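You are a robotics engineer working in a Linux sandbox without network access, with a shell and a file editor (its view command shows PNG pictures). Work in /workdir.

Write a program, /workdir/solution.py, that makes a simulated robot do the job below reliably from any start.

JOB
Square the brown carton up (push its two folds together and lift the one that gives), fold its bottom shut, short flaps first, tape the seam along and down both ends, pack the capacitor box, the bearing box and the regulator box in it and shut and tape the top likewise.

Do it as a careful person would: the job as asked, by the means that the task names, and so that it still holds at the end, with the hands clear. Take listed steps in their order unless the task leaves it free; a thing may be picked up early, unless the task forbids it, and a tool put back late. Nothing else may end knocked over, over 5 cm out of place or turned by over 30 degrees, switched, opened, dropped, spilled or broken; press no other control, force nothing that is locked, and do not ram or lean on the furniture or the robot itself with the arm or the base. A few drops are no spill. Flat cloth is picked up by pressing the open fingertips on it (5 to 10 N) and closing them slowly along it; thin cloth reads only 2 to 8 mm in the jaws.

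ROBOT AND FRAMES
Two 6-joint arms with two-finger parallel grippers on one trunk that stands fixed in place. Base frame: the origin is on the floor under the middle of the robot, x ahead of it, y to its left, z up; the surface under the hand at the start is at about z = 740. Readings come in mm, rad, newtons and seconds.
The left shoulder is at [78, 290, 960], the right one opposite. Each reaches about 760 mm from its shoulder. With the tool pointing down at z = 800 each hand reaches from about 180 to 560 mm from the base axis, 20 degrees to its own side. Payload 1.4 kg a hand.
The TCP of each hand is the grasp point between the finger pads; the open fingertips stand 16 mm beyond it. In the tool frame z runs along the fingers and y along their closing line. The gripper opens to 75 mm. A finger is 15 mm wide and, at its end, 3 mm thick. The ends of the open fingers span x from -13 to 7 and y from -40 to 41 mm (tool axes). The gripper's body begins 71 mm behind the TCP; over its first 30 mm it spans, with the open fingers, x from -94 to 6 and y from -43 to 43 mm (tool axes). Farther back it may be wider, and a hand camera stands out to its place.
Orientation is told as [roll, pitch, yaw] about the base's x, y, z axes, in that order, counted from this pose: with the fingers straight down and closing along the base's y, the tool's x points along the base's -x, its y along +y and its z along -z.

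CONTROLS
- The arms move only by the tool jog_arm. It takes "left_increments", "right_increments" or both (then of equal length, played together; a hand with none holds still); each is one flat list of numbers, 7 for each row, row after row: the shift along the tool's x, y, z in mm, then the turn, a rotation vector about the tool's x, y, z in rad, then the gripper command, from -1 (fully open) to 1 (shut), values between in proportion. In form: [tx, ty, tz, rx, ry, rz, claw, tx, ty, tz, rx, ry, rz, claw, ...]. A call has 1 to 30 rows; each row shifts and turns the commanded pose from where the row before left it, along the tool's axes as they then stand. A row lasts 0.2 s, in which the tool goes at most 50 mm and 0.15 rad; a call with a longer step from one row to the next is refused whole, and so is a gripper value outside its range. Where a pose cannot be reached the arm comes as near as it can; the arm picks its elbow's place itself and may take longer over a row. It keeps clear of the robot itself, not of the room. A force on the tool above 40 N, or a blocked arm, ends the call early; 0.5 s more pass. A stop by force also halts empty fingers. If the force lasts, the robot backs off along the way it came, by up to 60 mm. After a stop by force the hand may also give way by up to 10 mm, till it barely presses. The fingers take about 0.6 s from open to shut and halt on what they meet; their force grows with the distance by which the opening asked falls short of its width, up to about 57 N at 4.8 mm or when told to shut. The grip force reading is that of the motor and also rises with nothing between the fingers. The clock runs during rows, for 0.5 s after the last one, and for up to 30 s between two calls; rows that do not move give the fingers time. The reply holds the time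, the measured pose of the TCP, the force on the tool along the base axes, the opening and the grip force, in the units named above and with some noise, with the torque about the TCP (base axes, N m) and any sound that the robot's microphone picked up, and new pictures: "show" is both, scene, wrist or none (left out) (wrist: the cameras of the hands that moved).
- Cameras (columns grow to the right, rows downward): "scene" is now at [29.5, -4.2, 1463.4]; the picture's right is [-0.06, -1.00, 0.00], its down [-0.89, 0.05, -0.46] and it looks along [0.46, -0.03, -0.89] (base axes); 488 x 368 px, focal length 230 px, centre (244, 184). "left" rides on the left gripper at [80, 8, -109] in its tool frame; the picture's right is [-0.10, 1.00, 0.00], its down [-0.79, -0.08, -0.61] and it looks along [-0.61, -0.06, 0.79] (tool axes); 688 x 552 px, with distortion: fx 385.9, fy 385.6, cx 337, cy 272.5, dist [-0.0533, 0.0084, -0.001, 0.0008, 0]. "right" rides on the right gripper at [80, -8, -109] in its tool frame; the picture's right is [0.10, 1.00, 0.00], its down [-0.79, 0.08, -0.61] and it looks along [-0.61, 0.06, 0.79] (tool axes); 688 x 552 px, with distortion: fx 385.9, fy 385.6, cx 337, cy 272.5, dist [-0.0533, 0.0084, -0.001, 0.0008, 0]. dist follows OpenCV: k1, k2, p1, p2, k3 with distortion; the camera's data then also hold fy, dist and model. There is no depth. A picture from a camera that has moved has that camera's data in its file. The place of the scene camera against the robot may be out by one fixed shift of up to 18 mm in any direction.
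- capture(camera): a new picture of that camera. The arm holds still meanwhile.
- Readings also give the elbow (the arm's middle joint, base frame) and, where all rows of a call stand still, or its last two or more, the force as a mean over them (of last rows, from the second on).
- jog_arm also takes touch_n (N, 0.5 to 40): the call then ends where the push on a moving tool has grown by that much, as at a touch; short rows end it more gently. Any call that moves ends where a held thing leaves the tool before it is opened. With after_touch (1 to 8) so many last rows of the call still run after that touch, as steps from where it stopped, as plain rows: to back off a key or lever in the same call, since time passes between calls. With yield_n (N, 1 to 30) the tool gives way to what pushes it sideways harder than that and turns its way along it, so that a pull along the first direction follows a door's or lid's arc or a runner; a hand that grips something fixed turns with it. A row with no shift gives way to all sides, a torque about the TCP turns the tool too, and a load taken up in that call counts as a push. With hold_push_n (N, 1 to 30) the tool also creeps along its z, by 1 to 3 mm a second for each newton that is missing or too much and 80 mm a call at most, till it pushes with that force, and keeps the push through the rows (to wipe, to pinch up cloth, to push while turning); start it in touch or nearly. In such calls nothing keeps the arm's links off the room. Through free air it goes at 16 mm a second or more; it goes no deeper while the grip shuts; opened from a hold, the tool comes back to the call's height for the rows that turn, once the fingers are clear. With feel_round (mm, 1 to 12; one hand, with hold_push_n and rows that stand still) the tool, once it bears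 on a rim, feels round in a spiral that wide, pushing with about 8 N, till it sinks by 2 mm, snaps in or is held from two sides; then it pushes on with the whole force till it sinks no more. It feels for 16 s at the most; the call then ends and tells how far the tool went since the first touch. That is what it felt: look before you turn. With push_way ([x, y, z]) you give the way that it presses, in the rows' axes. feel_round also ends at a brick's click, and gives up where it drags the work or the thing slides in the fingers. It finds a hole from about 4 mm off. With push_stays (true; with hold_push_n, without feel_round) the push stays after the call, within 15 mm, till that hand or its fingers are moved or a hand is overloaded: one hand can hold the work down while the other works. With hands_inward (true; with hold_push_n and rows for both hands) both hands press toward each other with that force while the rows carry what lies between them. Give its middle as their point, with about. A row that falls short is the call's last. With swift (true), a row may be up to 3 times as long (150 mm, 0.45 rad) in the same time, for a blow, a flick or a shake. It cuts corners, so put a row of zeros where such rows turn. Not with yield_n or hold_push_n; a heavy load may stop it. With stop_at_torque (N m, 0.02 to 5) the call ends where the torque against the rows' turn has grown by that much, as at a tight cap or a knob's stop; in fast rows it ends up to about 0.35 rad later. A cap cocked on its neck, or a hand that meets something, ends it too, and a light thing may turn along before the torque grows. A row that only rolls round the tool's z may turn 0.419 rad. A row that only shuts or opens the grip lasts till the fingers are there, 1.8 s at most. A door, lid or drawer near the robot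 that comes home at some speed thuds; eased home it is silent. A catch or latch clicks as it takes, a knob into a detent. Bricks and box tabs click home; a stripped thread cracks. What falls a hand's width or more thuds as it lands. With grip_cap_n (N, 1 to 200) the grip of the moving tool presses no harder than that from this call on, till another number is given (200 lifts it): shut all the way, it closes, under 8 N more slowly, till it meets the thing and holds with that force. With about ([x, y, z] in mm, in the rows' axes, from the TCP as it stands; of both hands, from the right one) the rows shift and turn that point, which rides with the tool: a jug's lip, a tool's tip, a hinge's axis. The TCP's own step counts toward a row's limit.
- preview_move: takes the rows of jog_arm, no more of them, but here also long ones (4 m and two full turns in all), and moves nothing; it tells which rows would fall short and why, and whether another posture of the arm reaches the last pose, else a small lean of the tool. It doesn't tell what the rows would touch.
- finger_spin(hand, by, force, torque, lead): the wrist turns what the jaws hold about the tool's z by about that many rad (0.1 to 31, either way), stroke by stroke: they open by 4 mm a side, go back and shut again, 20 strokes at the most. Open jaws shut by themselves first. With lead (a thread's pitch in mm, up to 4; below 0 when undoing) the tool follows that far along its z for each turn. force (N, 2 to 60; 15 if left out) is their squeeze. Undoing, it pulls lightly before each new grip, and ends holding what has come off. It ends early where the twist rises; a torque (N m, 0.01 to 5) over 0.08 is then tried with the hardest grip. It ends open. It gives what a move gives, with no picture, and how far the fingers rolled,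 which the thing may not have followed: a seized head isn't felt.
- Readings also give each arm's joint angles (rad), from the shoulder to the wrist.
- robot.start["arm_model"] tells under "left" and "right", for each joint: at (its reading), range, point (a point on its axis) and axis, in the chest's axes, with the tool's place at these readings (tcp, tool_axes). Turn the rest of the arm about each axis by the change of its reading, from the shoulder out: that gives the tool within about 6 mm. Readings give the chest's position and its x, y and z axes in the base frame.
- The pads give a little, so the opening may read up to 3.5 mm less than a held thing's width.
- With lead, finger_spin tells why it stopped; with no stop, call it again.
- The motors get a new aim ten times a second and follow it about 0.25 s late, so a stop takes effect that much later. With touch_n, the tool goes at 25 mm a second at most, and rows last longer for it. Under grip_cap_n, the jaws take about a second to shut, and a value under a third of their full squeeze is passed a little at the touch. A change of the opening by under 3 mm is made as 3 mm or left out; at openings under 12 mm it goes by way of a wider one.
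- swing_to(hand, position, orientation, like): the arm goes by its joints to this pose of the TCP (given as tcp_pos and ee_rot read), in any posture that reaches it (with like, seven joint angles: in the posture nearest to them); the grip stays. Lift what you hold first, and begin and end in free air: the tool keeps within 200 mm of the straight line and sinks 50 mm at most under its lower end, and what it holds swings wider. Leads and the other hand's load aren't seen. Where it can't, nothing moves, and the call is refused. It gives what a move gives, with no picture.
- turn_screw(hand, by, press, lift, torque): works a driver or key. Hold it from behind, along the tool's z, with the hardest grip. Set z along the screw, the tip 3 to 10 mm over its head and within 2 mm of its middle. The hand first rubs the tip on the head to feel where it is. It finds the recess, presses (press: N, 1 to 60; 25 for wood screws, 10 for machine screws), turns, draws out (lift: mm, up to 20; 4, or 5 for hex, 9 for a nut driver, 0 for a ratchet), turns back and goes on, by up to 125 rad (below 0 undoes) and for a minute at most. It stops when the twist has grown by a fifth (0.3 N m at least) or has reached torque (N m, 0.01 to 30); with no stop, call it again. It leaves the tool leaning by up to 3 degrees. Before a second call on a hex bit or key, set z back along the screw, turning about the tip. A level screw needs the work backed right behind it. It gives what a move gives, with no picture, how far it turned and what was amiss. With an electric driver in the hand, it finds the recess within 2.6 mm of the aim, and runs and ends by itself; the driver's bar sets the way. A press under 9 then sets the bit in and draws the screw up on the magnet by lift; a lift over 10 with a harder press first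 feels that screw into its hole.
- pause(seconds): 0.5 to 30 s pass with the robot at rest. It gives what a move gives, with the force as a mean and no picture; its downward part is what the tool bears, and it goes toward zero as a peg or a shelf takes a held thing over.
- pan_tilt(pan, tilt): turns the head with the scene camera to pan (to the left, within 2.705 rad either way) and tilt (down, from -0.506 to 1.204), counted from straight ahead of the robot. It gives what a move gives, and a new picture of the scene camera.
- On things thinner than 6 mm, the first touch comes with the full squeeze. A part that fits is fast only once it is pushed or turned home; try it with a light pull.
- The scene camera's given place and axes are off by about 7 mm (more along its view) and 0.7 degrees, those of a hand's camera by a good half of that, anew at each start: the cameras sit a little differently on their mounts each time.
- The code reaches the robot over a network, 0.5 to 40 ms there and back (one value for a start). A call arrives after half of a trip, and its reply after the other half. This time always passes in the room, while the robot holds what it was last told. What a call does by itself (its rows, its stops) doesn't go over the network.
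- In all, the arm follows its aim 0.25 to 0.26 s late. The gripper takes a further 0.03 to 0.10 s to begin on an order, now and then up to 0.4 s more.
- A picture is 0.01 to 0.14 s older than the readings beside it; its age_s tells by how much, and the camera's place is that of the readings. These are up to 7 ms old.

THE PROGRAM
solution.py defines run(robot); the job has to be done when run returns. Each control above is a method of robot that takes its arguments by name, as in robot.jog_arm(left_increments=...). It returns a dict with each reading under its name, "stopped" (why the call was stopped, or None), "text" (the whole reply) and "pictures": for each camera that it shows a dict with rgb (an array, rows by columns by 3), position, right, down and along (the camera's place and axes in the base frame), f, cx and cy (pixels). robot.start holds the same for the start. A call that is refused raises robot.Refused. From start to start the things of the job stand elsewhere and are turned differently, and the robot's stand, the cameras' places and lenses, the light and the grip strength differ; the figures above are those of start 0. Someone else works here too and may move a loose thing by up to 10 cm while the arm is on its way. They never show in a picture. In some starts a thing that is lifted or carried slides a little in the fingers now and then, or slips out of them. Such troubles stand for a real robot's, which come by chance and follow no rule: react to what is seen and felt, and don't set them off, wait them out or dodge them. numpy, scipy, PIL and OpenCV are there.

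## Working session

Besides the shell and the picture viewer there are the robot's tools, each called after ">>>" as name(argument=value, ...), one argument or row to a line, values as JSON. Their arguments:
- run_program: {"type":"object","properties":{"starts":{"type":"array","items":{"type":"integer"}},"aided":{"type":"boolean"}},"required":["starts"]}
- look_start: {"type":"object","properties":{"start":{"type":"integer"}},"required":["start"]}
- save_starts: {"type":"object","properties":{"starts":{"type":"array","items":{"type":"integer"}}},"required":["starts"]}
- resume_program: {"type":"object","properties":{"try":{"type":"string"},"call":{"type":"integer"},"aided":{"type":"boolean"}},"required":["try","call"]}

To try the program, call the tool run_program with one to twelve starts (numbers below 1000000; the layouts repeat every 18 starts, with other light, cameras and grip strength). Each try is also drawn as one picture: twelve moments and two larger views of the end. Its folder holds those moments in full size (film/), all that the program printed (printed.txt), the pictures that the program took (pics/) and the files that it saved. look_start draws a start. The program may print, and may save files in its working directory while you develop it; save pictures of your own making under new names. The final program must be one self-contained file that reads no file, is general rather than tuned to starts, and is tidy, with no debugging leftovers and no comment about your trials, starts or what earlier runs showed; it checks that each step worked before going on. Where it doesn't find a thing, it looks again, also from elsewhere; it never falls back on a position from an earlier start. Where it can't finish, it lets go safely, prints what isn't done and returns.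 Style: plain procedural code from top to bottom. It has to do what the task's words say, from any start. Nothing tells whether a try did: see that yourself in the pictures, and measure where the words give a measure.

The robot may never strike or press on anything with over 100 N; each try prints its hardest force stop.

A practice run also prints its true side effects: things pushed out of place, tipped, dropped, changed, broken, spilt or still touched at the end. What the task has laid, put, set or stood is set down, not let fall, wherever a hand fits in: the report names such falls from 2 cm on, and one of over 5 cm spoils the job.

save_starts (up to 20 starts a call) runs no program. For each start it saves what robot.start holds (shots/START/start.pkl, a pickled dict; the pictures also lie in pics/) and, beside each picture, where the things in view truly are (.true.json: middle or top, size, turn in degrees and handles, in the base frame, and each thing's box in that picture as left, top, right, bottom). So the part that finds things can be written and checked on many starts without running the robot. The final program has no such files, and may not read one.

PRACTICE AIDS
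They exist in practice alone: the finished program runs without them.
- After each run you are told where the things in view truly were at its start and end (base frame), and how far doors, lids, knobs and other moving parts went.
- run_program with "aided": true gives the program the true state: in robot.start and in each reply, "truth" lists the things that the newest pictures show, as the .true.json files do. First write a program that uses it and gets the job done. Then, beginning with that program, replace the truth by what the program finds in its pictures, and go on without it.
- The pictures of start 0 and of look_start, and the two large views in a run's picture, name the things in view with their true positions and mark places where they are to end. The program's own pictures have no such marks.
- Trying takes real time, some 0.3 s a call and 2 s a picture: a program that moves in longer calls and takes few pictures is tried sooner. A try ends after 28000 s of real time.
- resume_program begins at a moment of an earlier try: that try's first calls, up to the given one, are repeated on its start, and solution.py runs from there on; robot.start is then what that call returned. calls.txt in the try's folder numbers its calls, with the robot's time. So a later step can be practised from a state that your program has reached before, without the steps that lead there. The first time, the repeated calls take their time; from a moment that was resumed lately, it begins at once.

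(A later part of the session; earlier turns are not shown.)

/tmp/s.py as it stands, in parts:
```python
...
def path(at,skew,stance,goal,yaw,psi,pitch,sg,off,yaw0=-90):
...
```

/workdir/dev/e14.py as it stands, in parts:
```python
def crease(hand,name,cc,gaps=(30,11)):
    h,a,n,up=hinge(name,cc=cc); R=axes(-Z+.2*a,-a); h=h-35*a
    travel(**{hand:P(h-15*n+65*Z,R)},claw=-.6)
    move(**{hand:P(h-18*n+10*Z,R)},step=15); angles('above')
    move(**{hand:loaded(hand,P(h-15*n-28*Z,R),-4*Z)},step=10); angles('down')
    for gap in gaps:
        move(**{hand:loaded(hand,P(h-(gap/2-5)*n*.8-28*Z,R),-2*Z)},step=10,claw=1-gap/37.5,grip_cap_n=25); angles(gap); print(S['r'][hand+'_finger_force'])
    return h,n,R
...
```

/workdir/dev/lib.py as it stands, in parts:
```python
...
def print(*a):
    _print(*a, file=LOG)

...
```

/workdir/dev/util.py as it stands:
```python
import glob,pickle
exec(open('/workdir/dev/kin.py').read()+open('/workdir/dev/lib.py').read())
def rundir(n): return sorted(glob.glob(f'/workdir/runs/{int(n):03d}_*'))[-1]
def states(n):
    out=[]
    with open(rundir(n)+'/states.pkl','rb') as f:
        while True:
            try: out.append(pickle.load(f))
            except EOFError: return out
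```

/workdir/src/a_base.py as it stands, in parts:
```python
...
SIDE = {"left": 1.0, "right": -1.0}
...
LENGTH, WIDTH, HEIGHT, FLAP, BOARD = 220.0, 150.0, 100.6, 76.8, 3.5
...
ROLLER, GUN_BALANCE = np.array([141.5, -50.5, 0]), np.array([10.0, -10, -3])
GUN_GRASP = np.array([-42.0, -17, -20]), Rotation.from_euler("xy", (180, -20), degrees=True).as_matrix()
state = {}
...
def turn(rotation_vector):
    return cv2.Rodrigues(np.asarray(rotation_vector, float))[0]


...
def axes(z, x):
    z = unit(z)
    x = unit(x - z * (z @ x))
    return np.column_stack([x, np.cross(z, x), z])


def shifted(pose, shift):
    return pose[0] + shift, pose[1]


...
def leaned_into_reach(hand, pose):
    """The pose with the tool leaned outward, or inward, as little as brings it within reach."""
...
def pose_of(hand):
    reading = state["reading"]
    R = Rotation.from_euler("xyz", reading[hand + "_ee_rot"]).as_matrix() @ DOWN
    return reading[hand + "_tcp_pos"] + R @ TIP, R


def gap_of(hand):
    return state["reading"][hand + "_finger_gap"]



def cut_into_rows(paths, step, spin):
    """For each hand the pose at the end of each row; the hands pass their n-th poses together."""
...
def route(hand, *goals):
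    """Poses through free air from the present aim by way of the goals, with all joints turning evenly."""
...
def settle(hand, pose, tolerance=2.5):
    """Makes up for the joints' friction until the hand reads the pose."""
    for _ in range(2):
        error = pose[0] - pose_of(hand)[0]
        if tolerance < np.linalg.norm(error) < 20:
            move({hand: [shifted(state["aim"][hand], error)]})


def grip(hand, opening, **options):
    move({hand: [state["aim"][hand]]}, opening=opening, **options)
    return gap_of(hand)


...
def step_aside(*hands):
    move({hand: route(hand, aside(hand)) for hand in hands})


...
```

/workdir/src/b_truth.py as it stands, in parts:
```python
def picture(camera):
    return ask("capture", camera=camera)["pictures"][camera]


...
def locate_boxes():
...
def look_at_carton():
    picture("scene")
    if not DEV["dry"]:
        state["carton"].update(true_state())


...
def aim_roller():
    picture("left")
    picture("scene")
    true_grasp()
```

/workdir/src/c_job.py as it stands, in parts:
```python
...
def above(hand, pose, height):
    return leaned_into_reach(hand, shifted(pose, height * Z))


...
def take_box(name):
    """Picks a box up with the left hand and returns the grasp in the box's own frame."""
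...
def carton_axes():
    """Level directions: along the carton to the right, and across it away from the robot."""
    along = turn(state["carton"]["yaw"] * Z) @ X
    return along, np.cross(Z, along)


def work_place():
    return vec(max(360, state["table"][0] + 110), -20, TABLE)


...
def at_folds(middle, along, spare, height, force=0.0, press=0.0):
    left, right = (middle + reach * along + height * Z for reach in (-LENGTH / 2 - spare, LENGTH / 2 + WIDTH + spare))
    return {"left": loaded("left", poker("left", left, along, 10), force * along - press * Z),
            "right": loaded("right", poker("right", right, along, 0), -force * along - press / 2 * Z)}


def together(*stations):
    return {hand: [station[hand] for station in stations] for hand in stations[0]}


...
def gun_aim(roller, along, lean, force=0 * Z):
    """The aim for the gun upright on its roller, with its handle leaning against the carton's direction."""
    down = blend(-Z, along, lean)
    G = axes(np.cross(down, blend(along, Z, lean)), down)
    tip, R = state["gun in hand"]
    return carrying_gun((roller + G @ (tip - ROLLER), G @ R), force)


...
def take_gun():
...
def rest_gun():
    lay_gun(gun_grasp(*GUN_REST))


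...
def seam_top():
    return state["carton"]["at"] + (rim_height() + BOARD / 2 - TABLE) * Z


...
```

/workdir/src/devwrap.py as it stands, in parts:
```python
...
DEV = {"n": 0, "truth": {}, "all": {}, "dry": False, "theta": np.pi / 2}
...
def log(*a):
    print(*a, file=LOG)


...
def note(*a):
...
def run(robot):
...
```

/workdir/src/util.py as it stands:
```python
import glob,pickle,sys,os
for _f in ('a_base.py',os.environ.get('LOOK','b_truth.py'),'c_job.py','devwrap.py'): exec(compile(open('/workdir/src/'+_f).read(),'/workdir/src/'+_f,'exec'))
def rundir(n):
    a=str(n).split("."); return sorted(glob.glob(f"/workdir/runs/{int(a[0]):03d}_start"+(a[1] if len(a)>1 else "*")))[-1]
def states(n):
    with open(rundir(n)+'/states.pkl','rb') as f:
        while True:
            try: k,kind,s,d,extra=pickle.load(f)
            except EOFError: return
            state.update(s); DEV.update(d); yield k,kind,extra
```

>>> resume_program(
  try="063_start0",
  call=160,
  aided=true,
)

```text
start 0: the program ran to its end; ended at 373 s after 64 calls; force stops 0; side effects: none; picture: runs/066_start0/film.png
truly, at the start (base frame, mm): brown carton middle [332.0, -89.0, 742.0], turned -85.0 degrees; capacitor box middle [369.0, 84.0, 758.0], turned -72.0 degrees; brown carton inside top [288.0, -93.0, 818.0], turned -85.0 degrees; bearing box middle [536.0, 183.0, 754.0], turned 44.0 degrees; regulator box middle [416.0, 187.0, 762.0], turned 102.0 degrees; brown carton left wall middle [329.0, -54.0, 748.0], turned to 2.0 degrees (shut 90.0, open 0.0); brown carton left bottom flap middle [245.0, -62.0, 748.0], turned to 0.0 degrees (shut 90.0, open 0.0); brown carton front bottom flap middle [244.0, -97.0, 742.0], turned to 0.0 degrees (shut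 90.0, open 0.0); brown carton back wall middle [346.0, -238.0, 751.0], turned to 178.0 degrees (shut 90.0, open 0.0); brown carton left top flap middle [414.0, -46.0, 748.0], turned to 0.0 degrees (shut 90.0, open 0.0); brown carton back bottom flap middle [257.0, -246.0, 751.0], turned to 0.0 degrees (shut 90.0, open 0.0); brown carton front top flap middle [421.0, -81.0, 742.0], turned to 0.0 degrees (shut 90.0, open 0.0); brown carton back top flap middle [434.0, -230.0, 751.0], turned to 0.0 degrees (shut 90.0, open 0.0); red tape gun middle [426.0, -434.0, 769.0], turned 14.0 degrees; carton leaflet middle [723.0, -225.0, 873.0], turned -96.0 degrees
truly, at the end (base frame, mm): brown carton middle [346.0, -307.0, 866.0], turned -53.0 degrees; capacitor box middle [511.0, 281.0, 758.0], turned 4.0 degrees; brown carton inside top [407.0, -260.0, 911.0], turned -53.0 degrees; bearing box middle [429.0, 280.0, 754.0], turned 2.0 degrees; regulator box middle [317.0, 280.0, 762.0], turned -176.0 degrees; brown carton front bottom flap middle [376.0, -284.0, 918.0], turned to 88.4 degrees (shut 90.0, open 0.0); brown carton right bottom flap middle [455.0, -320.0, 911.0], turned to 93.5 degrees (shut 90.0, open 0.0); brown carton back bottom flap middle [441.0, -242.0, 917.0], turned to 90.4 degrees (shut 90.0, open 0.0); brown carton left bottom flap middle [362.0, -205.0, 910.0], turned to 94.8 degrees (shut 90.0, open 0.0); brown carton right wall middle [477.0, -351.0, 866.0], turned to 87.4 degrees (shut 90.0, open 0.0); brown carton left wall middle [341.0, -174.0, 866.0], turned to 87.4 degrees (shut 90.0, open 0.0); brown carton front top flap middle [346.0, -306.0, 778.0], turned to 1.0 degrees (shut 90.0, open 0.0); brown carton back wall middle [471.0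, -219.0, 866.0], turned to 92.6 degrees (shut 90.0, open 0.0); brown carton left top flap middle [341.0, -174.0, 782.0], turned to 0.3 degrees (shut 90.0, open 0.0); red tape gun middle [448.0, -599.0, 769.0], turned 21.0 degrees
truly, parts that move: brown carton left wall turns from 90 (shut) to 0 (open) degrees: 2 at the start, 2 to 87.4 on the way, 87.4 at the end; brown carton left bottom flap turns from 90 (shut) to 0 (open) degrees: 0 at the start, 0 to 94.9 on the way, 94.8 at the end; brown carton front bottom flap turns from 90 (shut) to 0 (open) degrees: 0 at the start, 0 to 88.4 on the way, 88.4 at the end; brown carton back wall turns from 90 (shut) to 0 (open) degrees: 178 at the start, 92.6 to 178 on the way, 92.6 at the end; brown carton left top flap turns from 90 (shut) to 0 (open) degrees: 0 at the start, 0 to 0.3 on the way, 0.3 at the end; brown carton back bottom flap turns from 90 (shut) to 0 (open) degrees: 0 at the start, -3.2 to 90.4 on the way, 90.4 at the end; brown carton front top flap turns from 90 (shut) to 0 (open) degrees: 0 at the start, -0.4 to 2.2 on the way, 1 at the end; brown carton back top flap turns from 90 (shut) to 0 (open) degrees: 0 at the start, 0 to 8.3 on the way, 1.6 at the end
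```

```bash
cd /workdir/src; ../l | cut -c1-200 | sed 's/bl=9[0-9] br=9[0-9]//'
```

```text
#### 066_start0
  160 == crease_far_flap t=252 real=0 | w=87  [363. -25. 866.] yaw -89
  167 rolled [0.4 0.1 0.8] | w=87 bb=81  tb=8 [ 389. -182.  866.] yaw -78
  171 == crease_near_flap t=277 real=34 | w=87 bb=43  tb=2 [ 386. -188.  866.] yaw -79
  178 rolled [-1.2  1.1 -0.8] | w=87 bb=43 bf=85  tb=2 [ 409. -260.  867.] yaw -55
  182 == press_flaps t=300 real=61 | w=87 bb=43 bf=46  [ 411. -260.  866.] yaw -54
  185 press -5.112427049777501 | w=87 bb=63 bf=46  tb=3 [ 418. -255.  870.] yaw -54 tilt [ -0. -87.  -3.]
  186 press -0.6008336050325908 | w=87 bb=59 bf=56  [ 408. -263.  866.] yaw -53
  187 press -2.1306028417148752 | w=87 bb=73 bf=70  tb=2 [ 408. -262.  866.] yaw -53
  188 press -5.539477665120391 | w=87 bb=90 bf=87  tb=2 [ 408. -262.  866.] yaw -53
  189 == start_tape t=309 real=71 | w=87 bb=90 bf=87  tb=2 [ 408. -262.  866.] yaw -53
  grasp [-39.8 -16.4 -27.1] [ 1.1 -6.2  0.1]
  193 roll [124 -55 -10  -5   0]  | w=87 bb=90 bf=87  [ 408. -262.  866.] yaw -53 roller [121.   1. -51.] lean -11 true [126.  -1. -54.]
  194 roll [124  -5  -5  -5   0] heard: rip | w=87 bb=90 bf=87  [ 408. -262.  866.] yaw -53 roller [120.   2.  -7.] lean -6 true [127.  -1.  -9.]
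  195 roll [104.  24.  -2.  -0.   0.] heard: rip | w=87 bb=90 bf=87  [ 408. -262.  866.] yaw -53 roller [99.  3. 26.] lean -3 true [98.  5. 27.]
  ## 196 ['heard: rip, rip']
  196 roll [35 12  0 -1 10] heard: rip, rip | w=87 bb=90 bf=88  [ 409. -261.  866.] yaw -53 roller [31. -3. 12.] lean -1 true [32.  1. 14.]
  197 == hold_far_edge t=321 real=91 | w=87 bb=90 bf=88  [ 409. -261.  866.] yaw -53
  200 == finish_tape t=327 real=98 | w=87 bb=90 bf=88  [ 408. -262.  866.] yaw -53
  ## 201 ['heard: rip, rip, rip']
  201 roll [-72  22  58   0   4] heard: rip, rip, rip | w=87 bb=90 bf=88  [ 408. -262.  866.] yaw -53 roller [-85.  13.  22.] lean 55 true [-95.  17.  13.]
  202 roll [-86.  22.  58.   0.   4.]  | w=87 bb=90 bf=88  tf=2 [ 406. -263.  866.] yaw -53 roller [-93.  14.  23.] lean 56 true [-102.   18.   14.]
  203 roll [-94.  22.  58.   0.   4.]  | w=87 bb=90 bf=88  tf=2 [ 406. -263.  866.] yaw -53 roller [-112.   12.    8.] lean 54 true [-124.   16.   -4.]
  204 roll [-112.   10.   60.    0.    0.]  | w=87 bb=90 bf=88  tf=2 [ 406. -263.  866.] yaw -53 roller [-114.    4.   10.] lean 59 true [-126.    8.   -5.]
  ## 205 ['heard: snap, rip']
  205 roll [-107.   10.   60.    6.    0.] heard: snap, rip | w=87 bb=90 bf=88  tf=2 [ 407. -263.  866.] yaw -53 roller [-108.    4.   15.] lean 60 true [-126.    8.   -4.]
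  206 roll [-107.   -0.   60.    6.    0.]  | w=87 bb=90 bf=88  tf=2 [ 407. -263.  866.] yaw -53 roller [-108.    5.    7.] lean 59 true [-123.    9.  -11.]
  207 roll [-107.  -38.   60.    6.    0.] heard: rip | w=87 bb=90 bf=88  tf=2 [ 407. -263.  866.] yaw -53 roller [-109.    6.  -31.] lean 59 true [-125.    9.  -49.]
  208 roll [-107.  -42.   48.    5.    0.]  | w=87 bb=90 bf=88  tf=2 [ 407. -263.  866.] yaw -53 roller [-105.    4.  -40.] lean 48 true [-124.   10.  -54.]
  ## 209 ['heard: snap']
  209 roll [-107.  -45.   40.    5.    0.] heard: snap | w=87 bb=90 bf=88  [ 409. -263.  866.] yaw -53 roller [-107.    3.  -42.] lean 40 true [-128.    9.  -53.]
  210 roll [-142.   50.   25.    0.    0.]  | w=87 bb=90 bf=88  [ 409. -263.  866.] yaw -53 roller [-145.    9.   55.] lean 25 true [-164.   17.   51.]
  210 == leave_tape t=346 real=123 | w=87 bb=90 bf=88  [ 409. -263.  866.] yaw -53
  214 == rest_gun t=354 real=133 | w=87 bb=90 bf=88  [ 409. -263.  866.] yaw -53
  ## 216 ['stopped in row 7 (right hand): the held thing left the tool; the commanded pose is now the measured one']
  216 !! rest_gun what was held slipped out of the fingers | w=87 bb=90 bf=88  [ 409. -263.  866.] yaw -53
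carrying_gun:688 < gun_rising:716 < lay_gun:744 < rest_gun:755 < attempt:949 KeyError('gun in hand')
  224 failed | w=87 bb=90 bf=88  [ 409. -263.  866.] yaw -53
```

```bash
cd /workdir; python3 -c "
import cv2
im=cv2.imread('runs/066_start0/c0214_scene.png')[125:250,235:365]
cv2.imwrite('pics/s.png',cv2.resize(im,None,fx=6,fy=6,interpolation=cv2.INTER_CUBIC))"
```

```text
(no output)
```

View /workdir/pics/s.png

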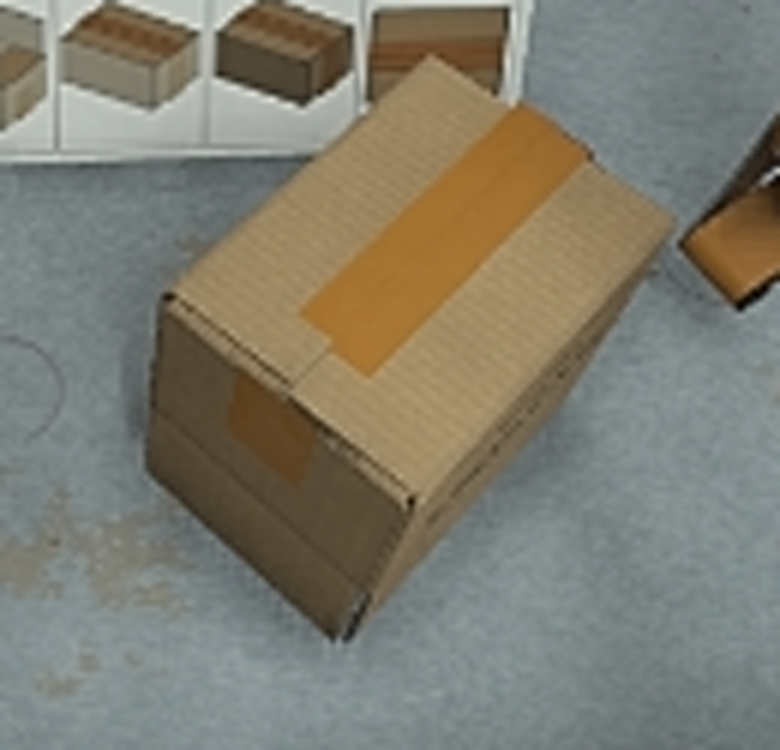

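```bash
cd /workdir/src
cat > /tmp/g.py <<'E'
exec(open('/workdir/src/util.py').read())
import subprocess
def show(run,a,b):
  print(run)
  for k,kind,e in states(run):
    if a<=k<=b and kind=='jog_arm':
        p,R=pose_of('right'); t=DEV['truth'].get('red tape gun',{}); G=R@GUN_GRASP[1].T
        print(' ',k,'t',state['reading']['time'],p.round(),'gap',gap_of('right'),'F',np.round(state['reading']['right_ft_force']),'q',np.round(state['reading']['right_joint angles'],1),'model',(p-G@GUN_GRASP[0]).round(),'true',t.get('centre'),t.get('tilt'))
show('66',213,217)
print(subprocess.run("grep -B1 -H -e 'right hand): the held' /workdir/runs/0[56]*/log.txt | grep -A1 -e _gun -e leave_tape | cut -c14-150",shell=True,capture_output=True,text=True).stdout)
E
python3 /tmp/g.py
```

```text
66
  213 t 354.3 [ 489. -509.  980.] gap 21.8 F [ 1. -1. -3.] q [-0.7  0.3  0.   1.8  0.3  0.7 -0.7] model [ 471. -534.  940.] true [471.0, -536.0, 940.0] 91
  215 t 360.9 [ 387. -564.  931.] gap 21.8 F [-0.  0. -2.] q [-1.   0.4  0.   1.6  1.   1.1  1.2] model [ 393. -517.  945.] true [398.0, -523.0, 945.0] 22
  216 t 362.9 [ 366. -575.  821.] gap 0.0 F [-0.  2.  0.] q [-1.   0.6  0.   1.8  0.7  1.2  1.6] model [ 393. -539.  843.] true [448.0, -599.0, 769.0] 1
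  217 t 363.6 [ 367. -575.  821.] gap 0.0 F [-0.  1. -0.] q [-1.   0.6  0.   1.8  0.7  1.2  1.6] model [ 393. -539.  843.] true [448.0, -599.0, 769.0] 0
/052_start17/log.txt-  147 == rest_gun t=273 real=37 | w=88 bb=90 bf=90 bl=92 [ 432. -246.  866.] yaw -67
/052_start17/log.txt:  ## 149 ['stopped in row 6 (right hand): the held thing left the tool; the commanded pose is now the measured one']

/062_start3/log.txt-  100 == take_gun t=165 real=145 | w=88 bl=89 br=85 [370. -25. 866.] yaw -90
/062_start3/log.txt:  ## 114 ['heard: thud', 'stopped in row 18 (right hand): the held thing left the tool; the commanded pose is now the

/066_start0/log.txt-  214 == rest_gun t=354 real=133 | w=87 bb=90 bf=88 bl=95 br=94 [ 409. -263.  866.] yaw -53
/066_start0/log.txt:  ## 216 ['stopped in row 7 (right hand): the held thing left the tool; the commanded pose is now the measured one']
```

```bash
cd /workdir/src; cat > /tmp/x.py <<'E'
_move = move
def move(paths, step=45.0, spin=0.145, **kw):
    if "right" in state["holding"] and list(paths) == ["right"] and not kw:
        rows = cut_into_rows(paths, step, spin)["right"]
        for i in range(0, len(rows), 6):
            try:
                _move({"right": rows[i:i+6]}, 49, .149)
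            finally:
                t = DEV["truth"].get("red tape gun")
                if t and not DEV["dry"]:
                    p, R = pose_of("right"); G = R @ GUN_GRASP[1].T
                    log("   z %.0f tilt %.0f gap %.1f" % (p[2], np.degrees(np.arccos(G[2,2])), gap_of("right")), (G.T @ (t["centre"] - p) + GUN_GRASP[0]).round(), (G.T @ (t["handles"][0] - p) + GUN_GRASP[0]).round())
        return ""
    return _move(paths, step, spin, **kw)
def cycle():
    state["carton"].update(at=work_place(), yaw=-np.pi/2, stance="inverted")
    take_gun(); rest_gun()
STEPS = (survey,) + (cycle,)*6
E
NODRY=1 EXTRA=/tmp/x.py ./mk
```

```text
(no output)
```

>>> run_program(
  starts=[0,3,17],
  aided=true,
)

```text
start 0: the program ran to its end; ended at 219 s after 147 calls; force stops 0; side effects: none; picture: runs/067_start0/film.png
truly, at the start (base frame, mm): brown carton middle [332.0, -89.0, 742.0], turned -85.0 degrees; capacitor box middle [369.0, 84.0, 758.0], turned -72.0 degrees; brown carton inside top [288.0, -93.0, 818.0], turned -85.0 degrees; bearing box middle [536.0, 183.0, 754.0], turned 44.0 degrees; regulator box middle [416.0, 187.0, 762.0], turned 102.0 degrees; brown carton left wall middle [329.0, -54.0, 748.0], turned to 2.0 degrees (shut 90.0, open 0.0); brown carton left bottom flap middle [245.0, -62.0, 748.0], turned to 0.0 degrees (shut 90.0, open 0.0); brown carton front bottom flap middle [244.0, -97.0, 742.0], turned to 0.0 degrees (shut 90.0, open 0.0); brown carton back wall middle [346.0, -238.0, 751.0], turned to 178.0 degrees (shut 90.0, open 0.0); brown carton left top flap middle [414.0, -46.0, 748.0], turned to 0.0 degrees (shut 90.0, open 0.0); brown carton back bottom flap middle [257.0, -246.0, 751.0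], turned to 0.0 degrees (shut 90.0, open 0.0); brown carton front top flap middle [421.0, -81.0, 742.0], turned to 0.0 degrees (shut 90.0, open 0.0); brown carton back top flap middle [434.0, -230.0, 751.0], turned to 0.0 degrees (shut 90.0, open 0.0); red tape gun middle [426.0, -434.0, 769.0], turned 14.0 degrees; carton leaflet middle [723.0, -225.0, 873.0], turned -96.0 degrees
truly, at the end (base frame, mm): brown carton middle [332.0, -89.0, 742.0], turned -85.0 degrees; capacitor box middle [369.0, 84.0, 758.0], turned -72.0 degrees; brown carton inside top [288.0, -93.0, 818.0], turned -85.0 degrees; bearing box middle [536.0, 183.0, 754.0], turned 44.0 degrees; regulator box middle [416.0, 187.0, 762.0], turned 102.0 degrees; brown carton back wall middle [346.0, -238.0, 751.0], turned to 178.0 degrees (shut 90.0, open 0.0); brown carton back bottom flap middle [257.0, -246.0, 751.0], turned to 0.0 degrees (shut 90.0, open 0.0); red tape gun middle [391.0, -549.0, 769.0], turned 27.0 degrees; brown carton back top flap middle [434.0, -230.0, 751.0], turned to 0.0 degrees (shut 90.0, open 0.0); brown carton front bottom flap middle [244.0, -97.0, 742.0], turned to 0.0 degrees (shut 90.0, open 0.0); brown carton front top flap middle [421.0, -81.0, 742.0], turned to 0.0 degrees (shut 90.0, open 0.0); brown carton left wall middle [329.0, -54.0, 748.0], turned to 2.0 degrees (shut 90.0, open 0.0); brown carton left bottom flap middle [245.0, -62.0, 748.0], turned to 0.0 degrees (shut 90.0, open 0.0); brown carton left top flap middle [414.0, -46.0, 748.0], turned to 0.0 degrees (shut 90.0, open 0.0)
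truly, parts that move: brown carton left wall turns from 90 (shut) to 0 (open) degrees: 2 at the start, 2 to 2 on the way, 2 at the end; brown carton left bottom flap turns from 90 (shut) to 0 (open) degrees: 0 at the start, 0 to 0 on the way, 0 at the end; brown carton front bottom flap turns from 90 (shut) to 0 (open) degrees: 0 at the start, 0 to 0 on the way, 0 at the end; brown carton back wall turns from 90 (shut) to 0 (open) degrees: 178 at the start, 178 to 178 on the way, 178 at the end; brown carton left top flap turns from 90 (shut) to 0 (open) degrees: 0 at the start, 0 to 0 on the way, 0 at the end; brown carton back bottom flap turns from 90 (shut) to 0 (open) degrees: 0 at the start, 0 to 0 on the way, 0 at the end; brown carton front top flap turns from 90 (shut) to 0 (open) degrees: 0 at the start, 0 to 0 on the way, 0 at the end; brown carton back top flap turns from 90 (shut) to 0 (open) degrees: 0 at the start, 0 to 0 on the way, 0 at the end

start 3: the program ran to its end; ended at 232 s after 153 calls; force stops 0; side effects: none; picture: runs/067_start3/film.png
truly, at the start (base frame, mm): capacitor box middle [516.0, -5.0, 758.0], turned 11.0 degrees; brown carton inside top [482.0, -195.0, 818.0], turned -103.0 degrees; bearing box middle [303.0, -87.0, 754.0], turned 14.0 degrees; regulator box middle [454.0, 195.0, 762.0], turned -26.0 degrees; brown carton back bottom flap middle [405.0, -331.0, 751.0], turned to 0.0 degrees (shut 90.0, open 0.0); brown carton front bottom flap middle [439.0, -185.0, 742.0], turned to 0.0 degrees (shut 90.0, open 0.0); brown carton left bottom flap middle [451.0, -152.0, 748.0], turned to 0.0 degrees (shut 90.0, open 0.0); brown carton right bottom flap middle [400.0, -366.0, 744.0], turned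 to -0.0 degrees (shut 90.0, open 0.0); brown carton back wall middle [491.0, -351.0, 751.0], turned to 178.0 degrees (shut 90.0, open 0.0); brown carton left wall middle [533.0, -171.0, 748.0], turned to 2.0 degrees (shut 90.0, open 0.0); brown carton back top flap middle [578.0, -372.0, 751.0], turned to 0.0 degrees (shut 90.0, open 0.0); brown carton front top flap middle [612.0, -226.0, 742.0], turned to 0.0 degrees (shut 90.0, open 0.0); brown carton left top flap middle [616.0, -191.0, 748.0], turned to 0.0 degrees (shut 90.0, open 0.0)
truly, at the end (base frame, mm): capacitor box middle [516.0, -5.0, 758.0], turned 11.0 degrees; brown carton inside top [482.0, -195.0, 818.0], turned -103.0 degrees; bearing box middle [303.0, -87.0, 754.0], turned 14.0 degrees; regulator box middle [454.0, 195.0, 762.0], turned -26.0 degrees; brown carton back bottom flap middle [405.0, -331.0, 751.0], turned to 0.0 degrees (shut 90.0, open 0.0); brown carton right bottom flap middle [400.0, -366.0, 744.0], turned to -0.0 degrees (shut 90.0, open 0.0); red tape gun middle [384.0, -542.0, 769.0], turned 30.0 degrees; brown carton back wall middle [491.0, -351.0, 751.0], turned to 178.0 degrees (shut 90.0, open 0.0); brown carton front bottom flap middle [439.0, -185.0, 742.0], turned to 0.0 degrees (shut 90.0, open 0.0); brown carton left bottom flap middle [451.0, -152.0, 748.0], turned to 0.0 degrees (shut 90.0, open 0.0); brown carton back top flap middle [578.0, -372.0, 751.0], turned to 0.0 degrees (shut 90.0, open 0.0); brown carton left wall middle [533.0, -171.0, 748.0], turned to 2.0 degrees (shut 90.0, open 0.0); brown carton front top flap middle [612.0, -226.0, 742.0], turned to 0.0 degrees (shut 90.0, open 0.0); brown carton left top flap middle [616.0, -191.0, 748.0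], turned to 0.0 degrees (shut 90.0, open 0.0)
truly, parts that move: brown carton back bottom flap turns from 90 (shut) to 0 (open) degrees: 0 at the start, 0 to 0 on the way, 0 at the end; brown carton front bottom flap turns from 90 (shut) to 0 (open) degrees: 0 at the start, 0 to 0 on the way, 0 at the end; brown carton left bottom flap turns from 90 (shut) to 0 (open) degrees: 0 at the start, 0 to 0 on the way, 0 at the end; brown carton right bottom flap turns from 90 (shut) to 0 (open) degrees: -0 at the start, -0 to -0 on the way, -0 at the end; brown carton back wall turns from 90 (shut) to 0 (open) degrees: 178 at the start, 178 to 178 on the way, 178 at the end; brown carton left wall turns from 90 (shut) to 0 (open) degrees: 2 at the start, 2 to 2 on the way, 2 at the end; brown carton back top flap turns from 90 (shut) to 0 (open) degrees: 0 at the start, 0 to 0 on the way, 0 at the end; brown carton front top flap turns from 90 (shut) to 0 (open) degrees: 0 at the start, 0 to 0 on the way, 0 at the end

start 17: the program ran to its end; ended at 219 s after 147 calls; force stops 0; side effects: none; picture: runs/067_start17/film.png
truly, at the start (base frame, mm): brown carton middle [290.0, -25.0, 742.0], turned -90.0 degrees; capacitor box middle [392.0, 158.0, 758.0], turned -68.0 degrees; brown carton inside top [245.0, -25.0, 818.0], turned -90.0 degrees; bearing box middle [414.0, 297.0, 754.0], turned 44.0 degrees; regulator box middle [501.0, 176.0, 762.0], turned 169.0 degrees; brown carton left wall middle [290.0, 10.0, 748.0], turned to 2.0 degrees (shut 90.0, open 0.0); brown carton front bottom flap middle [201.0, -25.0, 742.0], turned to 0.0 degrees (shut 90.0, open 0.0); brown carton left bottom flap middle [205.0, 10.0, 748.0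], turned to 0.0 degrees (shut 90.0, open 0.0); brown carton back wall middle [290.0, -175.0, 751.0], turned to 178.0 degrees (shut 90.0, open 0.0); brown carton back bottom flap middle [201.0, -175.0, 751.0], turned to 0.0 degrees (shut 90.0, open 0.0); brown carton left top flap middle [375.0, 10.0, 748.0], turned to 0.0 degrees (shut 90.0, open 0.0); brown carton front top flap middle [379.0, -25.0, 742.0], turned to 0.0 degrees (shut 90.0, open 0.0); brown carton back top flap middle [379.0, -175.0, 751.0], turned to 0.0 degrees (shut 90.0, open 0.0); carton leaflet middle [669.0, -100.0, 873.0], turned -90.0 degrees; red tape gun middle [304.0, -466.0, 769.0], turned 10.0 degrees
truly, at the end (base frame, mm): brown carton middle [290.0, -25.0, 742.0], turned -90.0 degrees; capacitor box middle [392.0, 158.0, 758.0], turned -68.0 degrees; brown carton inside top [245.0, -25.0, 818.0], turned -90.0 degrees; bearing box middle [414.0, 297.0, 754.0], turned 44.0 degrees; regulator box middle [501.0, 176.0, 762.0], turned 169.0 degrees; red tape gun middle [388.0, -549.0, 769.0], turned 29.0 degrees; brown carton right top flap middle [375.0, -210.0, 744.0], turned to -0.0 degrees (shut 90.0, open 0.0); brown carton back wall middle [290.0, -175.0, 751.0], turned to 178.0 degrees (shut 90.0, open 0.0); brown carton back top flap middle [379.0, -175.0, 751.0], turned to 0.0 degrees (shut 90.0, open 0.0); brown carton back bottom flap middle [201.0, -175.0, 751.0], turned to 0.0 degrees (shut 90.0, open 0.0); brown carton left wall middle [290.0, 10.0, 748.0], turned to 2.0 degrees (shut 90.0, open 0.0); brown carton left top flap middle [375.0, 10.0, 748.0], turned to 0.0 degrees (shut 90.0, open 0.0); brown carton left bottom flap middle [205.0, 10.0, 748.0], turned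 to 0.0 degrees (shut 90.0, open 0.0); brown carton front top flap middle [379.0, -25.0, 742.0], turned to 0.0 degrees (shut 90.0, open 0.0); brown carton front bottom flap middle [201.0, -25.0, 742.0], turned to 0.0 degrees (shut 90.0, open 0.0)
truly, parts that move: brown carton left wall turns from 90 (shut) to 0 (open) degrees: 2 at the start, 2 to 2 on the way, 2 at the end; brown carton front bottom flap turns from 90 (shut) to 0 (open) degrees: 0 at the start, 0 to 0 on the way, 0 at the end; brown carton left bottom flap turns from 90 (shut) to 0 (open) degrees: 0 at the start, 0 to 0 on the way, 0 at the end; brown carton back wall turns from 90 (shut) to 0 (open) degrees: 178 at the start, 178 to 178 on the way, 178 at the end; brown carton back bottom flap turns from 90 (shut) to 0 (open) degrees: 0 at the start, 0 to 0 on the way, 0 at the end; brown carton left top flap turns from 90 (shut) to 0 (open) degrees: 0 at the start, 0 to 0 on the way, 0 at the end; brown carton front top flap turns from 90 (shut) to 0 (open) degrees: 0 at the start, 0 to 0 on the way, 0 at the end; brown carton back top flap turns from 90 (shut) to 0 (open) degrees: 0 at the start, 0 to 0 on the way, 0 at the end
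```

```bash
cd /workdir/src; ../l | cut -c1-150 | grep -B4 -e '!!' -e "####" -e "== end"; ../l | grep -c "== cycle"; ../l 067.0 | sed -n 3,22p | cut -c1-100
```

```text
#### 067_start0
--
   z 813 tilt 5 gap 21.8 [  1. -10.  -0.] [-93. -23.   1.]
   z 806 tilt 1 gap 21.8 [  2. -11.   0.] [-93. -24.   2.]
   z 754 tilt 2 gap 21.8 [  2. -11.  -1.] [-92. -24.   1.]
   z 752 tilt 1 gap 21.8 [  1. -12.   1.] [-93. -24.   1.]
  147 == end t=219 real=175 | w=2  [ 339. -164.  746.] yaw -85
#### 067_start17
--
   z 812 tilt 5 gap 22.0 [ 1. -4.  2.] [-93. -18.   2.]
   z 808 tilt 2 gap 22.0 [ 1. -5.  2.] [-93. -19.   2.]
   z 752 tilt 2 gap 22.0 [ 1. -5.  2.] [-93. -19.   2.]
   z 749 tilt 2 gap 22.0 [ 2. -5.  3.] [-92. -19.   2.]
  147 == end t=219 real=185 | w=2  [ 290. -100.  746.] yaw -90
#### 067_start3
--
   z 813 tilt 5 gap 21.9 [-0.  1. -1.] [-93. -15.  -1.]
   z 806 tilt 2 gap 21.9 [-0.  1. -1.] [-94. -16.  -1.]
   z 754 tilt 1 gap 21.9 [ 1.  1. -1.] [-92. -16.  -1.]
   z 750 tilt 1 gap 21.9 [ 1.  2. -1.] [-93. -16.  -1.]
  153 == end t=232 real=197 | w=2  [ 508. -278.  746.] yaw -103
18
  2 == cycle t=3 real=2 | w=2  [ 339. -164.  746.] yaw -85
   z 807 tilt 6 gap 21.8 [ 2. -9. -2.] [-93. -22.  -1.]
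   z 845 tilt 27 gap 21.8 [ 0. -6. -3.] [-94. -19.   1.]
   z 876 tilt 49 gap 21.8 [-1. -4. -4.] [-95. -17.   4.]
   z 904 tilt 68 gap 21.8 [-1. -2. -5.] [-95. -17.   6.]
   z 956 tilt 83 gap 21.8 [-2. -0. -4.] [-95. -16.   8.]
   z 975 tilt 90 gap 21.8 [-4.  1. -4.] [-96. -16.   8.]
  grasp [-35.9 -17.3 -21. ] [ 1.3 -7.3  0.3]
   z 959 tilt 76 gap 21.8 [-1.  1. -6.] [-95. -13.   7.]
   z 916 tilt 63 gap 21.8 [-1.  1. -7.] [-95. -13.   5.]
   z 879 tilt 45 gap 21.8 [-3. -2. -8.] [-97. -15.   1.]
   z 847 tilt 26 gap 21.8 [-3. -6. -8.] [-97. -18.  -2.]
   z 814 tilt 5 gap 21.8 [ -2. -10.  -7.] [-95. -23.  -4.]
   z 807 tilt 2 gap 21.8 [ -1. -10.  -7.] [-95. -24.  -4.]
   z 759 tilt 1 gap 21.8 [ -1. -11.  -7.] [-94. -24.  -5.]
   z 757 tilt 0 gap 21.8 [ -1. -12.  -5.] [-95. -25.  -4.]
  26 == cycle t=39 real=29 | w=2  [ 339. -164.  746.] yaw -85
   z 807 tilt 7 gap 21.8 [ -3. -10.   2.] [-96. -23.   4.]
   z 844 tilt 29 gap 21.8 [-3. -4.  1.] [-98. -16.   7.]
   z 877 tilt 50 gap 21.8 [-2. -0.  3.] [-96. -12.  11.]
```

```bash
cd /workdir/src; ./sub c_job.py <<'E'
def roll(*stations):
...
def press_flaps():
===>
def roller_at():
    """Where the readings put the roller: along the seam, across it and above it."""
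    (tip, R), (grasp, Q) = pose_of("right"), state["gun in hand"]
    return turn(-state["carton"]["yaw"] * Z) @ (tip + R @ Q.T @ (ROLLER - grasp) - seam_top())


def roll(*stations):
    """Runs the roller through stations: place along the seam, height over it, lean, and the push both ways."""
    along, across = carton_axes()
    middle = seam_top() + state["steering"] * across
    heard = move({"right": [gun_aim(middle + place * along + height * Z, along, lean, push * along - press * Z)
                            for place, height, lean, push, press in stations]}, step=10)
    state["steering"] = np.clip(state["steering"] - 0.7 * roller_at()[1], -15, 15)
    note("roll", np.round(stations[-1]), heard)
    return heard


def press_flaps():
=====
    aim_roller()
===>
    aim_roller()
    state["steering"] = 0.0
=====
def roller_at():
    """Where the readings put the roller: how far along the seam, and how high above it."""
...
    roll((wall, level - 60, 60, 6, 0))
===>
def finish_tape():
    for station in ((-10, 12, 5, -1, 6), (-50, 12, 12, -0.5, 5), (-62, 14, 32, 0, 4), (-68, 19, 54, 0, 3)):
        roll(station)
    level = roller_at()[2]
    for place in np.arange(-76, -135, -7):
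        roll((place, level, 54, 0, 4))
        if roller_at()[2] < level - 8:
            break
    wall = roller_at()[0] + 5
    roll((wall - 5, level - 16, 60, 0, 0))
    roll((wall, level - 16, 60, 6, 0))
    roll((wall, level - 34, 60, 6, 0))
    roll((wall, level - 60, 60, 6, 0))
=====
(48, 40, 32, 24, 16)
===>
(44, 36, 28, 20, 12)
E
START=0 ./mk 5 066.0 200 2>&1 | tail -3; head -3 ../runs/066_start0/calls.txt | cut -c1-100; wc -l ../runs/066_start0/calls.txt
```

```text
roll:780 < finish_tape:823 < attempt:952 KeyError('steering')
dry end 200 calls 0 s 
1 2.0 s jog_arm
2 3.0 s pan_tilt
3 3.1 s capture
224 ../runs/066_start0/calls.txt
```

```bash
cd /workdir/src; START=0 ./mk 7 066.0 189 2>&1 | tail -1
```

```text
dry end 252 calls 110 s 
```

>>> resume_program(
  try="066_start0",
  call=189,
  aided=true,
)

```text
start 0: the program ran to its end; ended at 364 s after 35 calls; force stops 0; side effects: none; picture: runs/068_start0/film.png
truly, at the start (base frame, mm): brown carton middle [332.0, -89.0, 742.0], turned -85.0 degrees; capacitor box middle [369.0, 84.0, 758.0], turned -72.0 degrees; brown carton inside top [288.0, -93.0, 818.0], turned -85.0 degrees; bearing box middle [536.0, 183.0, 754.0], turned 44.0 degrees; regulator box middle [416.0, 187.0, 762.0], turned 102.0 degrees; brown carton left wall middle [329.0, -54.0, 748.0], turned to 2.0 degrees (shut 90.0, open 0.0); brown carton left bottom flap middle [245.0, -62.0, 748.0], turned to 0.0 degrees (shut 90.0, open 0.0); brown carton front bottom flap middle [244.0, -97.0, 742.0], turned to 0.0 degrees (shut 90.0, open 0.0); brown carton back wall middle [346.0, -238.0, 751.0], turned to 178.0 degrees (shut 90.0, open 0.0); brown carton left top flap middle [414.0, -46.0,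 748.0], turned to 0.0 degrees (shut 90.0, open 0.0); brown carton back bottom flap middle [257.0, -246.0, 751.0], turned to 0.0 degrees (shut 90.0, open 0.0); brown carton front top flap middle [421.0, -81.0, 742.0], turned to 0.0 degrees (shut 90.0, open 0.0); brown carton back top flap middle [434.0, -230.0, 751.0], turned to 0.0 degrees (shut 90.0, open 0.0); red tape gun middle [426.0, -434.0, 769.0], turned 14.0 degrees; carton leaflet middle [723.0, -225.0, 873.0], turned -96.0 degrees
truly, at the end (base frame, mm): brown carton middle [345.0, -306.0, 866.0], turned -53.0 degrees; capacitor box middle [511.0, 281.0, 758.0], turned 4.0 degrees; brown carton inside top [406.0, -260.0, 911.0], turned -53.0 degrees; bearing box middle [429.0, 280.0, 754.0], turned 2.0 degrees; regulator box middle [317.0, 280.0, 762.0], turned -176.0 degrees; brown carton front bottom flap middle [376.0, -283.0, 917.0], turned to 90.2 degrees (shut 90.0, open 0.0); brown carton right bottom flap middle [454.0, -320.0, 911.0], turned to 93.5 degrees (shut 90.0, open 0.0); brown carton left bottom flap middle [363.0, -204.0, 910.0], turned to 94.8 degrees (shut 90.0, open 0.0); brown carton back bottom flap middle [441.0, -241.0, 917.0], turned to 90.4 degrees (shut 90.0, open 0.0); brown carton right wall middle [476.0, -351.0, 866.0], turned to 87.4 degrees (shut 90.0, open 0.0); brown carton left wall middle [341.0, -173.0, 866.0], turned to 87.4 degrees (shut 90.0, open 0.0); brown carton front top flap middle [346.0, -306.0, 778.0], turned to 0.7 degrees (shut 90.0, open 0.0); brown carton back wall middle [472.0, -218.0, 866.0], turned to 92.6 degrees (shut 90.0, open 0.0); brown carton left top flap middle [341.0, -173.0, 782.0], turned to 0.3 degrees (shut 90.0, open 0.0);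 red tape gun middle [433.0, -692.0, 767.0], turned 142.0 degrees
truly, parts that move: brown carton left wall turns from 90 (shut) to 0 (open) degrees: 2 at the start, 2 to 87.4 on the way, 87.4 at the end; brown carton left bottom flap turns from 90 (shut) to 0 (open) degrees: 0 at the start, 0 to 94.9 on the way, 94.8 at the end; brown carton front bottom flap turns from 90 (shut) to 0 (open) degrees: 0 at the start, 0 to 90.3 on the way, 90.2 at the end; brown carton back wall turns from 90 (shut) to 0 (open) degrees: 178 at the start, 92.6 to 178 on the way, 92.6 at the end; brown carton left top flap turns from 90 (shut) to 0 (open) degrees: 0 at the start, 0 to 0.3 on the way, 0.3 at the end; brown carton back bottom flap turns from 90 (shut) to 0 (open) degrees: 0 at the start, -3.2 to 90.4 on the way, 90.4 at the end; brown carton front top flap turns from 90 (shut) to 0 (open) degrees: 0 at the start, -0.4 to 0.7 on the way, 0.7 at the end; brown carton back top flap turns from 90 (shut) to 0 (open) degrees: 0 at the start, 0 to 8.3 on the way, 1.6 at the end
```

```bash
cd /workdir/src; ../l | cut -c1-200 | sed 's/bl=9[0-9] br=9[0-9]//; s/w=87 bb=90//'
```

```text
#### 068_start0
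  189 == start_tape t=309 real=0 |  bf=87  tb=2 [ 408. -262.  866.] yaw -53
  grasp [-39.9 -16.9 -28.4] [ 1.2 -6.8 -0.1]
  193 roll [124 -55 -10  -5   0]  |  bf=87  [ 408. -262.  866.] yaw -53 roller [121.   2. -51.] lean -11 true [125.   1. -53.]
  194 roll [124  -5  -5  -5   0] heard: rip |  bf=87  [ 408. -262.  866.] yaw -53 roller [121.   1.  -7.] lean -6 true [126.  -2.  -7.]
  195 roll [104.  24.  -2.  -0.   0.]  |  bf=87  [ 408. -262.  866.] yaw -53 roller [99.  2. 27.] lean -3 true [99.  3. 28.]
  ## 196 ['heard: rip, rip']
  196 roll [35 12  0 -1 10] heard: rip, rip |  bf=90  [ 408. -262.  866.] yaw -53 roller [29. -7. 10.] lean -1 true [28. -3. 12.]
  197 == hold_far_edge t=321 real=20 |  bf=90  [ 408. -262.  866.] yaw -53
  200 == finish_tape t=327 real=28 |  bf=90  [ 408. -262.  866.] yaw -53
  201 roll [-10  12   5  -1   6] heard: rip |  bf=90  [ 408. -262.  866.] yaw -53 roller [-21.  -1.  10.] lean 3 true [-27.   3.  12.]
  202 roll [-50.  12.  12.  -0.   5.] heard: rip |  bf=90  [ 408. -262.  866.] yaw -53 roller [-56.  -1.  10.] lean 10 true [-63.   5.  12.]
  203 roll [-62  14  32   0   4]  |  bf=90  [ 408. -262.  866.] yaw -53 roller [-66.   3.  15.] lean 31 true [-79.   9.  12.]
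  204 roll [-68  19  54   0   3]  |  bf=90  [ 408. -262.  866.] yaw -53 roller [-72.   6.  23.] lean 53 true [-84.  11.  13.]
  205 roll [-76.  22.  54.   0.   4.] heard: rip |  bf=90  [ 408. -262.  866.] yaw -53 roller [-78.   1.  23.] lean 53 true [-91.   6.  12.]
  206 roll [-83.  22.  54.   0.   4.]  |  bf=90  [ 408. -262.  866.] yaw -53 roller [-83.  -1.  23.] lean 53 true [-95.   2.  13.]
  207 roll [-90.  22.  54.   0.   4.] heard: rip |  bf=90  [ 408. -262.  866.] yaw -53 roller [-89.  -1.  24.] lean 54 true [-101.    3.   12.]
  208 roll [-97.  22.  54.   0.   4.]  |  bf=90  [ 408. -262.  866.] yaw -53 roller [-95.  -1.  24.] lean 54 true [-107.    4.   12.]
  209 roll [-104.   22.   54.    0.    4.]  |  bf=90  [ 408. -262.  866.] yaw -53 roller [-113.    2.   13.] lean 51 true [-127.    7.    1.]
  210 roll [-113.    6.   60.    0.    0.]  |  bf=90  [ 408. -262.  866.] yaw -53 roller [-116.   -0.   12.] lean 59 true [-128.    2.   -5.]
  211 roll [-108.    6.   60.    6.    0.] heard: rip |  bf=90  [ 408. -262.  866.] yaw -53 roller [-108.   -1.   16.] lean 60 true [-124.    1.   -3.]
  212 roll [-108.  -12.   60.    6.    0.] heard: rip |  bf=90  [ 408. -262.  866.] yaw -53 roller [-108.   -0.   -2.] lean 60 true [-125.    3.  -21.]
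  213 roll [-108.  -38.   60.    6.    0.]  |  bf=90  [ 408. -262.  866.] yaw -53 roller [-108.   -2.  -29.] lean 59 true [-126.    0.  -50.]
  ## 214 ['heard: snap']
  214 roll [-108.  -44.   44.    5.    0.] heard: snap |  bf=90  [ 409. -262.  866.] yaw -53 roller [-104.   -0.  -39.] lean 45 true [-125.    6.  -52.]
  215 roll [-143.   50.   25.    0.    0.]  |  bf=90  [ 409. -262.  866.] yaw -53 roller [-143.    5.   54.] lean 24 true [-166.   15.   50.]
  215 == leave_tape t=348 real=58 |  bf=90  [ 409. -262.  866.] yaw -53
  ## 216 ['heard: thud', 'stopped in row 15 (right hand): the held thing left the tool; the commanded pose is now the measured one']
  216 !! leave_tape what was held slipped out of the fingers |  bf=90  [ 409. -262.  866.] yaw -53
gun_aim:698 < leave_tape:842 < attempt:952 KeyError('gun in hand')
  224 failed |  bf=90  [ 409. -262.  866.] yaw -53
```

```bash
cd /workdir/src
cat > /tmp/g.py <<'E'
exec(open('/workdir/src/util.py').read())
for d in sorted(glob.glob('/workdir/runs/0[56]*')):
    n=os.path.basename(d).replace('_start','.')
    if not os.path.exists(d+'/states.pkl') or int(n[:3])<55: continue
    out=[]; held={}; prev={}
    for k,kind,e in states(n):
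        if kind!='jog_arm': continue
        for h in SIDE:
            g=gap_of(h); p=pose_of(h)[0]; t=state['reading']['time']
            if h not in held and state['opening'][h]==0 and 15<g<55 and state['reading'][h+'_finger_force']>4: held[h]=[t,p,0,g]
            elif h in held:
                H=held[h]; H[2]+=np.linalg.norm(p-H[1]); H[1]=p
                if state['opening'][h]>0: out.append('%s%.0f'%(h[0],H[3])); del held[h]
                elif g<10: out.append('[%s%.0f DROP t=%.1f d=%.0f z=%.0f]'%(h[0],H[3],t-H[0],H[2],p[2]-740)); del held[h]
    if out: print(n,*out)
E
python3 /tmp/g.py; grep -h "left hand): the held" ../runs/0[56]*/log.txt | grep thud | cut -c1-80
```

```text
057.0 l49 l40 l35
057.17 l50 [l36 DROP t=2.7 d=77 z=89]
057.3 [l49 DROP t=3.8 d=130 z=44] l50 l35 l50
057.5 l50 l50
057.8 l50 l50 l35
059.0 l49
059.17 [l50 DROP t=5.3 d=305 z=16] l50 l36 [r22 DROP t=70.2 d=626 z=322]
059.3 l49 l35 l50
059.8 l50 l50 [l35 DROP t=2.6 d=108 z=88] l35
062.0 l49 l40 l35
062.3 l49 l35 l50 r22 [r22 DROP t=6.3 d=356 z=351]
062.8 l50 l50 l35 r23
063.0 l49 [l40 DROP t=5.2 d=279 z=15] l50 l35 r22 r22 l35 l40 l49
063.16 l36 l50 l50
063.8 l50 l50 l35 r24 r22
066.0 [r22 DROP t=107.4 d=1698 z=81]
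067.0 r22 r22 r22 r22 r22 r22
067.17 r22 r22 r22 r22 r22 r22
067.3 r22 r22 r22 r22 r22 r22 r22
068.0 [r22 DROP t=42.0 d=1260 z=306]
```

```bash
cd /workdir/src; ./sub c_job.py <<'E'
max(11, size[2] - 22)
===>
max(12, size[2] - 18)
=====
def pack_box(name, side):
...
def pack_capacitor():
===>
def in_carton(aside, height):
    """The left hand upright in the open carton, with its fingers closing across it."""
    along, across = carton_axes()
    tip = state["carton"]["at"] + 3 * along + aside * across + (2 * BOARD + height) * Z
    return leaned_into_reach("left", (tip, axes(-Z, -along)))


def pack_box(name, side):
    """Sets a box down on the carton's floor: toward the far (side 1) or the near (-1) wall, or in the middle."""
    locate_boxes()
    level = take_box(name)[0][2]
    over = in_carton(0, level + 200)
    move({"left": route("left", above("left", shifted(over, -175 * carton_axes()[0]), 5), over)})
    picture("left")
    move({"left": [in_carton(0, level + 130), in_carton(8 * side, level + 90), in_carton(15 * side, level + 45)]}, step=20)
    settle("left", in_carton(15 * side, level + 45))
    picture("left")
    move({"left": [shifted(state["aim"]["left"], -47 * Z)]}, step=9)
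    note("down", pose_of("left")[0] - in_carton(15 * side, level)[0])
    grip("left", gap_of("left") + 9, grip_cap_n=200)
    move({"left": [in_carton(15 * side, level + 35), in_carton(-16 * side, 60)]}, step=20)
    if side:
        grip("left", 0)
        move({"left": [in_carton(-16 * side, 12)]}, step=12)
        for opening, place in ((20, -8), (38, 0), (52, 3)):
            move({"left": [in_carton(place * side, 12)]}, step=4, opening=opening)
        note("spread")
        grip("left", 40)
    move({"left": [in_carton(0, 70), in_carton(0, 130), over]}, step=25)
    picture("left")
    step_aside("left")
    state["packed"].append(name)
    look_at_carton()


def pack_capacitor():
=====
    pack_box("regulator box", 0)
    look_at_carton()
===>
    pack_box("regulator box", 0)
=====
    move(together(at_folds(middle, along, 16, -2, 0, 4)), step=20)
===>
    move(together(at_folds(middle, along, 16, 22)))
    move(together(at_folds(middle, along, 16, -2, 0, 4)), step=7)
=====
    grip("left", min(75, gap_of("left") + 22))
===>
    grip("left", min(75, gap_of("left") + 22), grip_cap_n=200)
E
START=0 ./mk 14 063.0 237 2>&1 | tail
```

```text
crease_far_flap/upr {'pole': (25, 378, 'left')}
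crease_near_flap/upr {'pole': (34, 393, 'left')}
finish_tape/upr {'pole': (23, 426, 'right')}
leave_tape/upr {'guncarton': (19, 436, 'right')}
dry end 452 calls 295 s 
```

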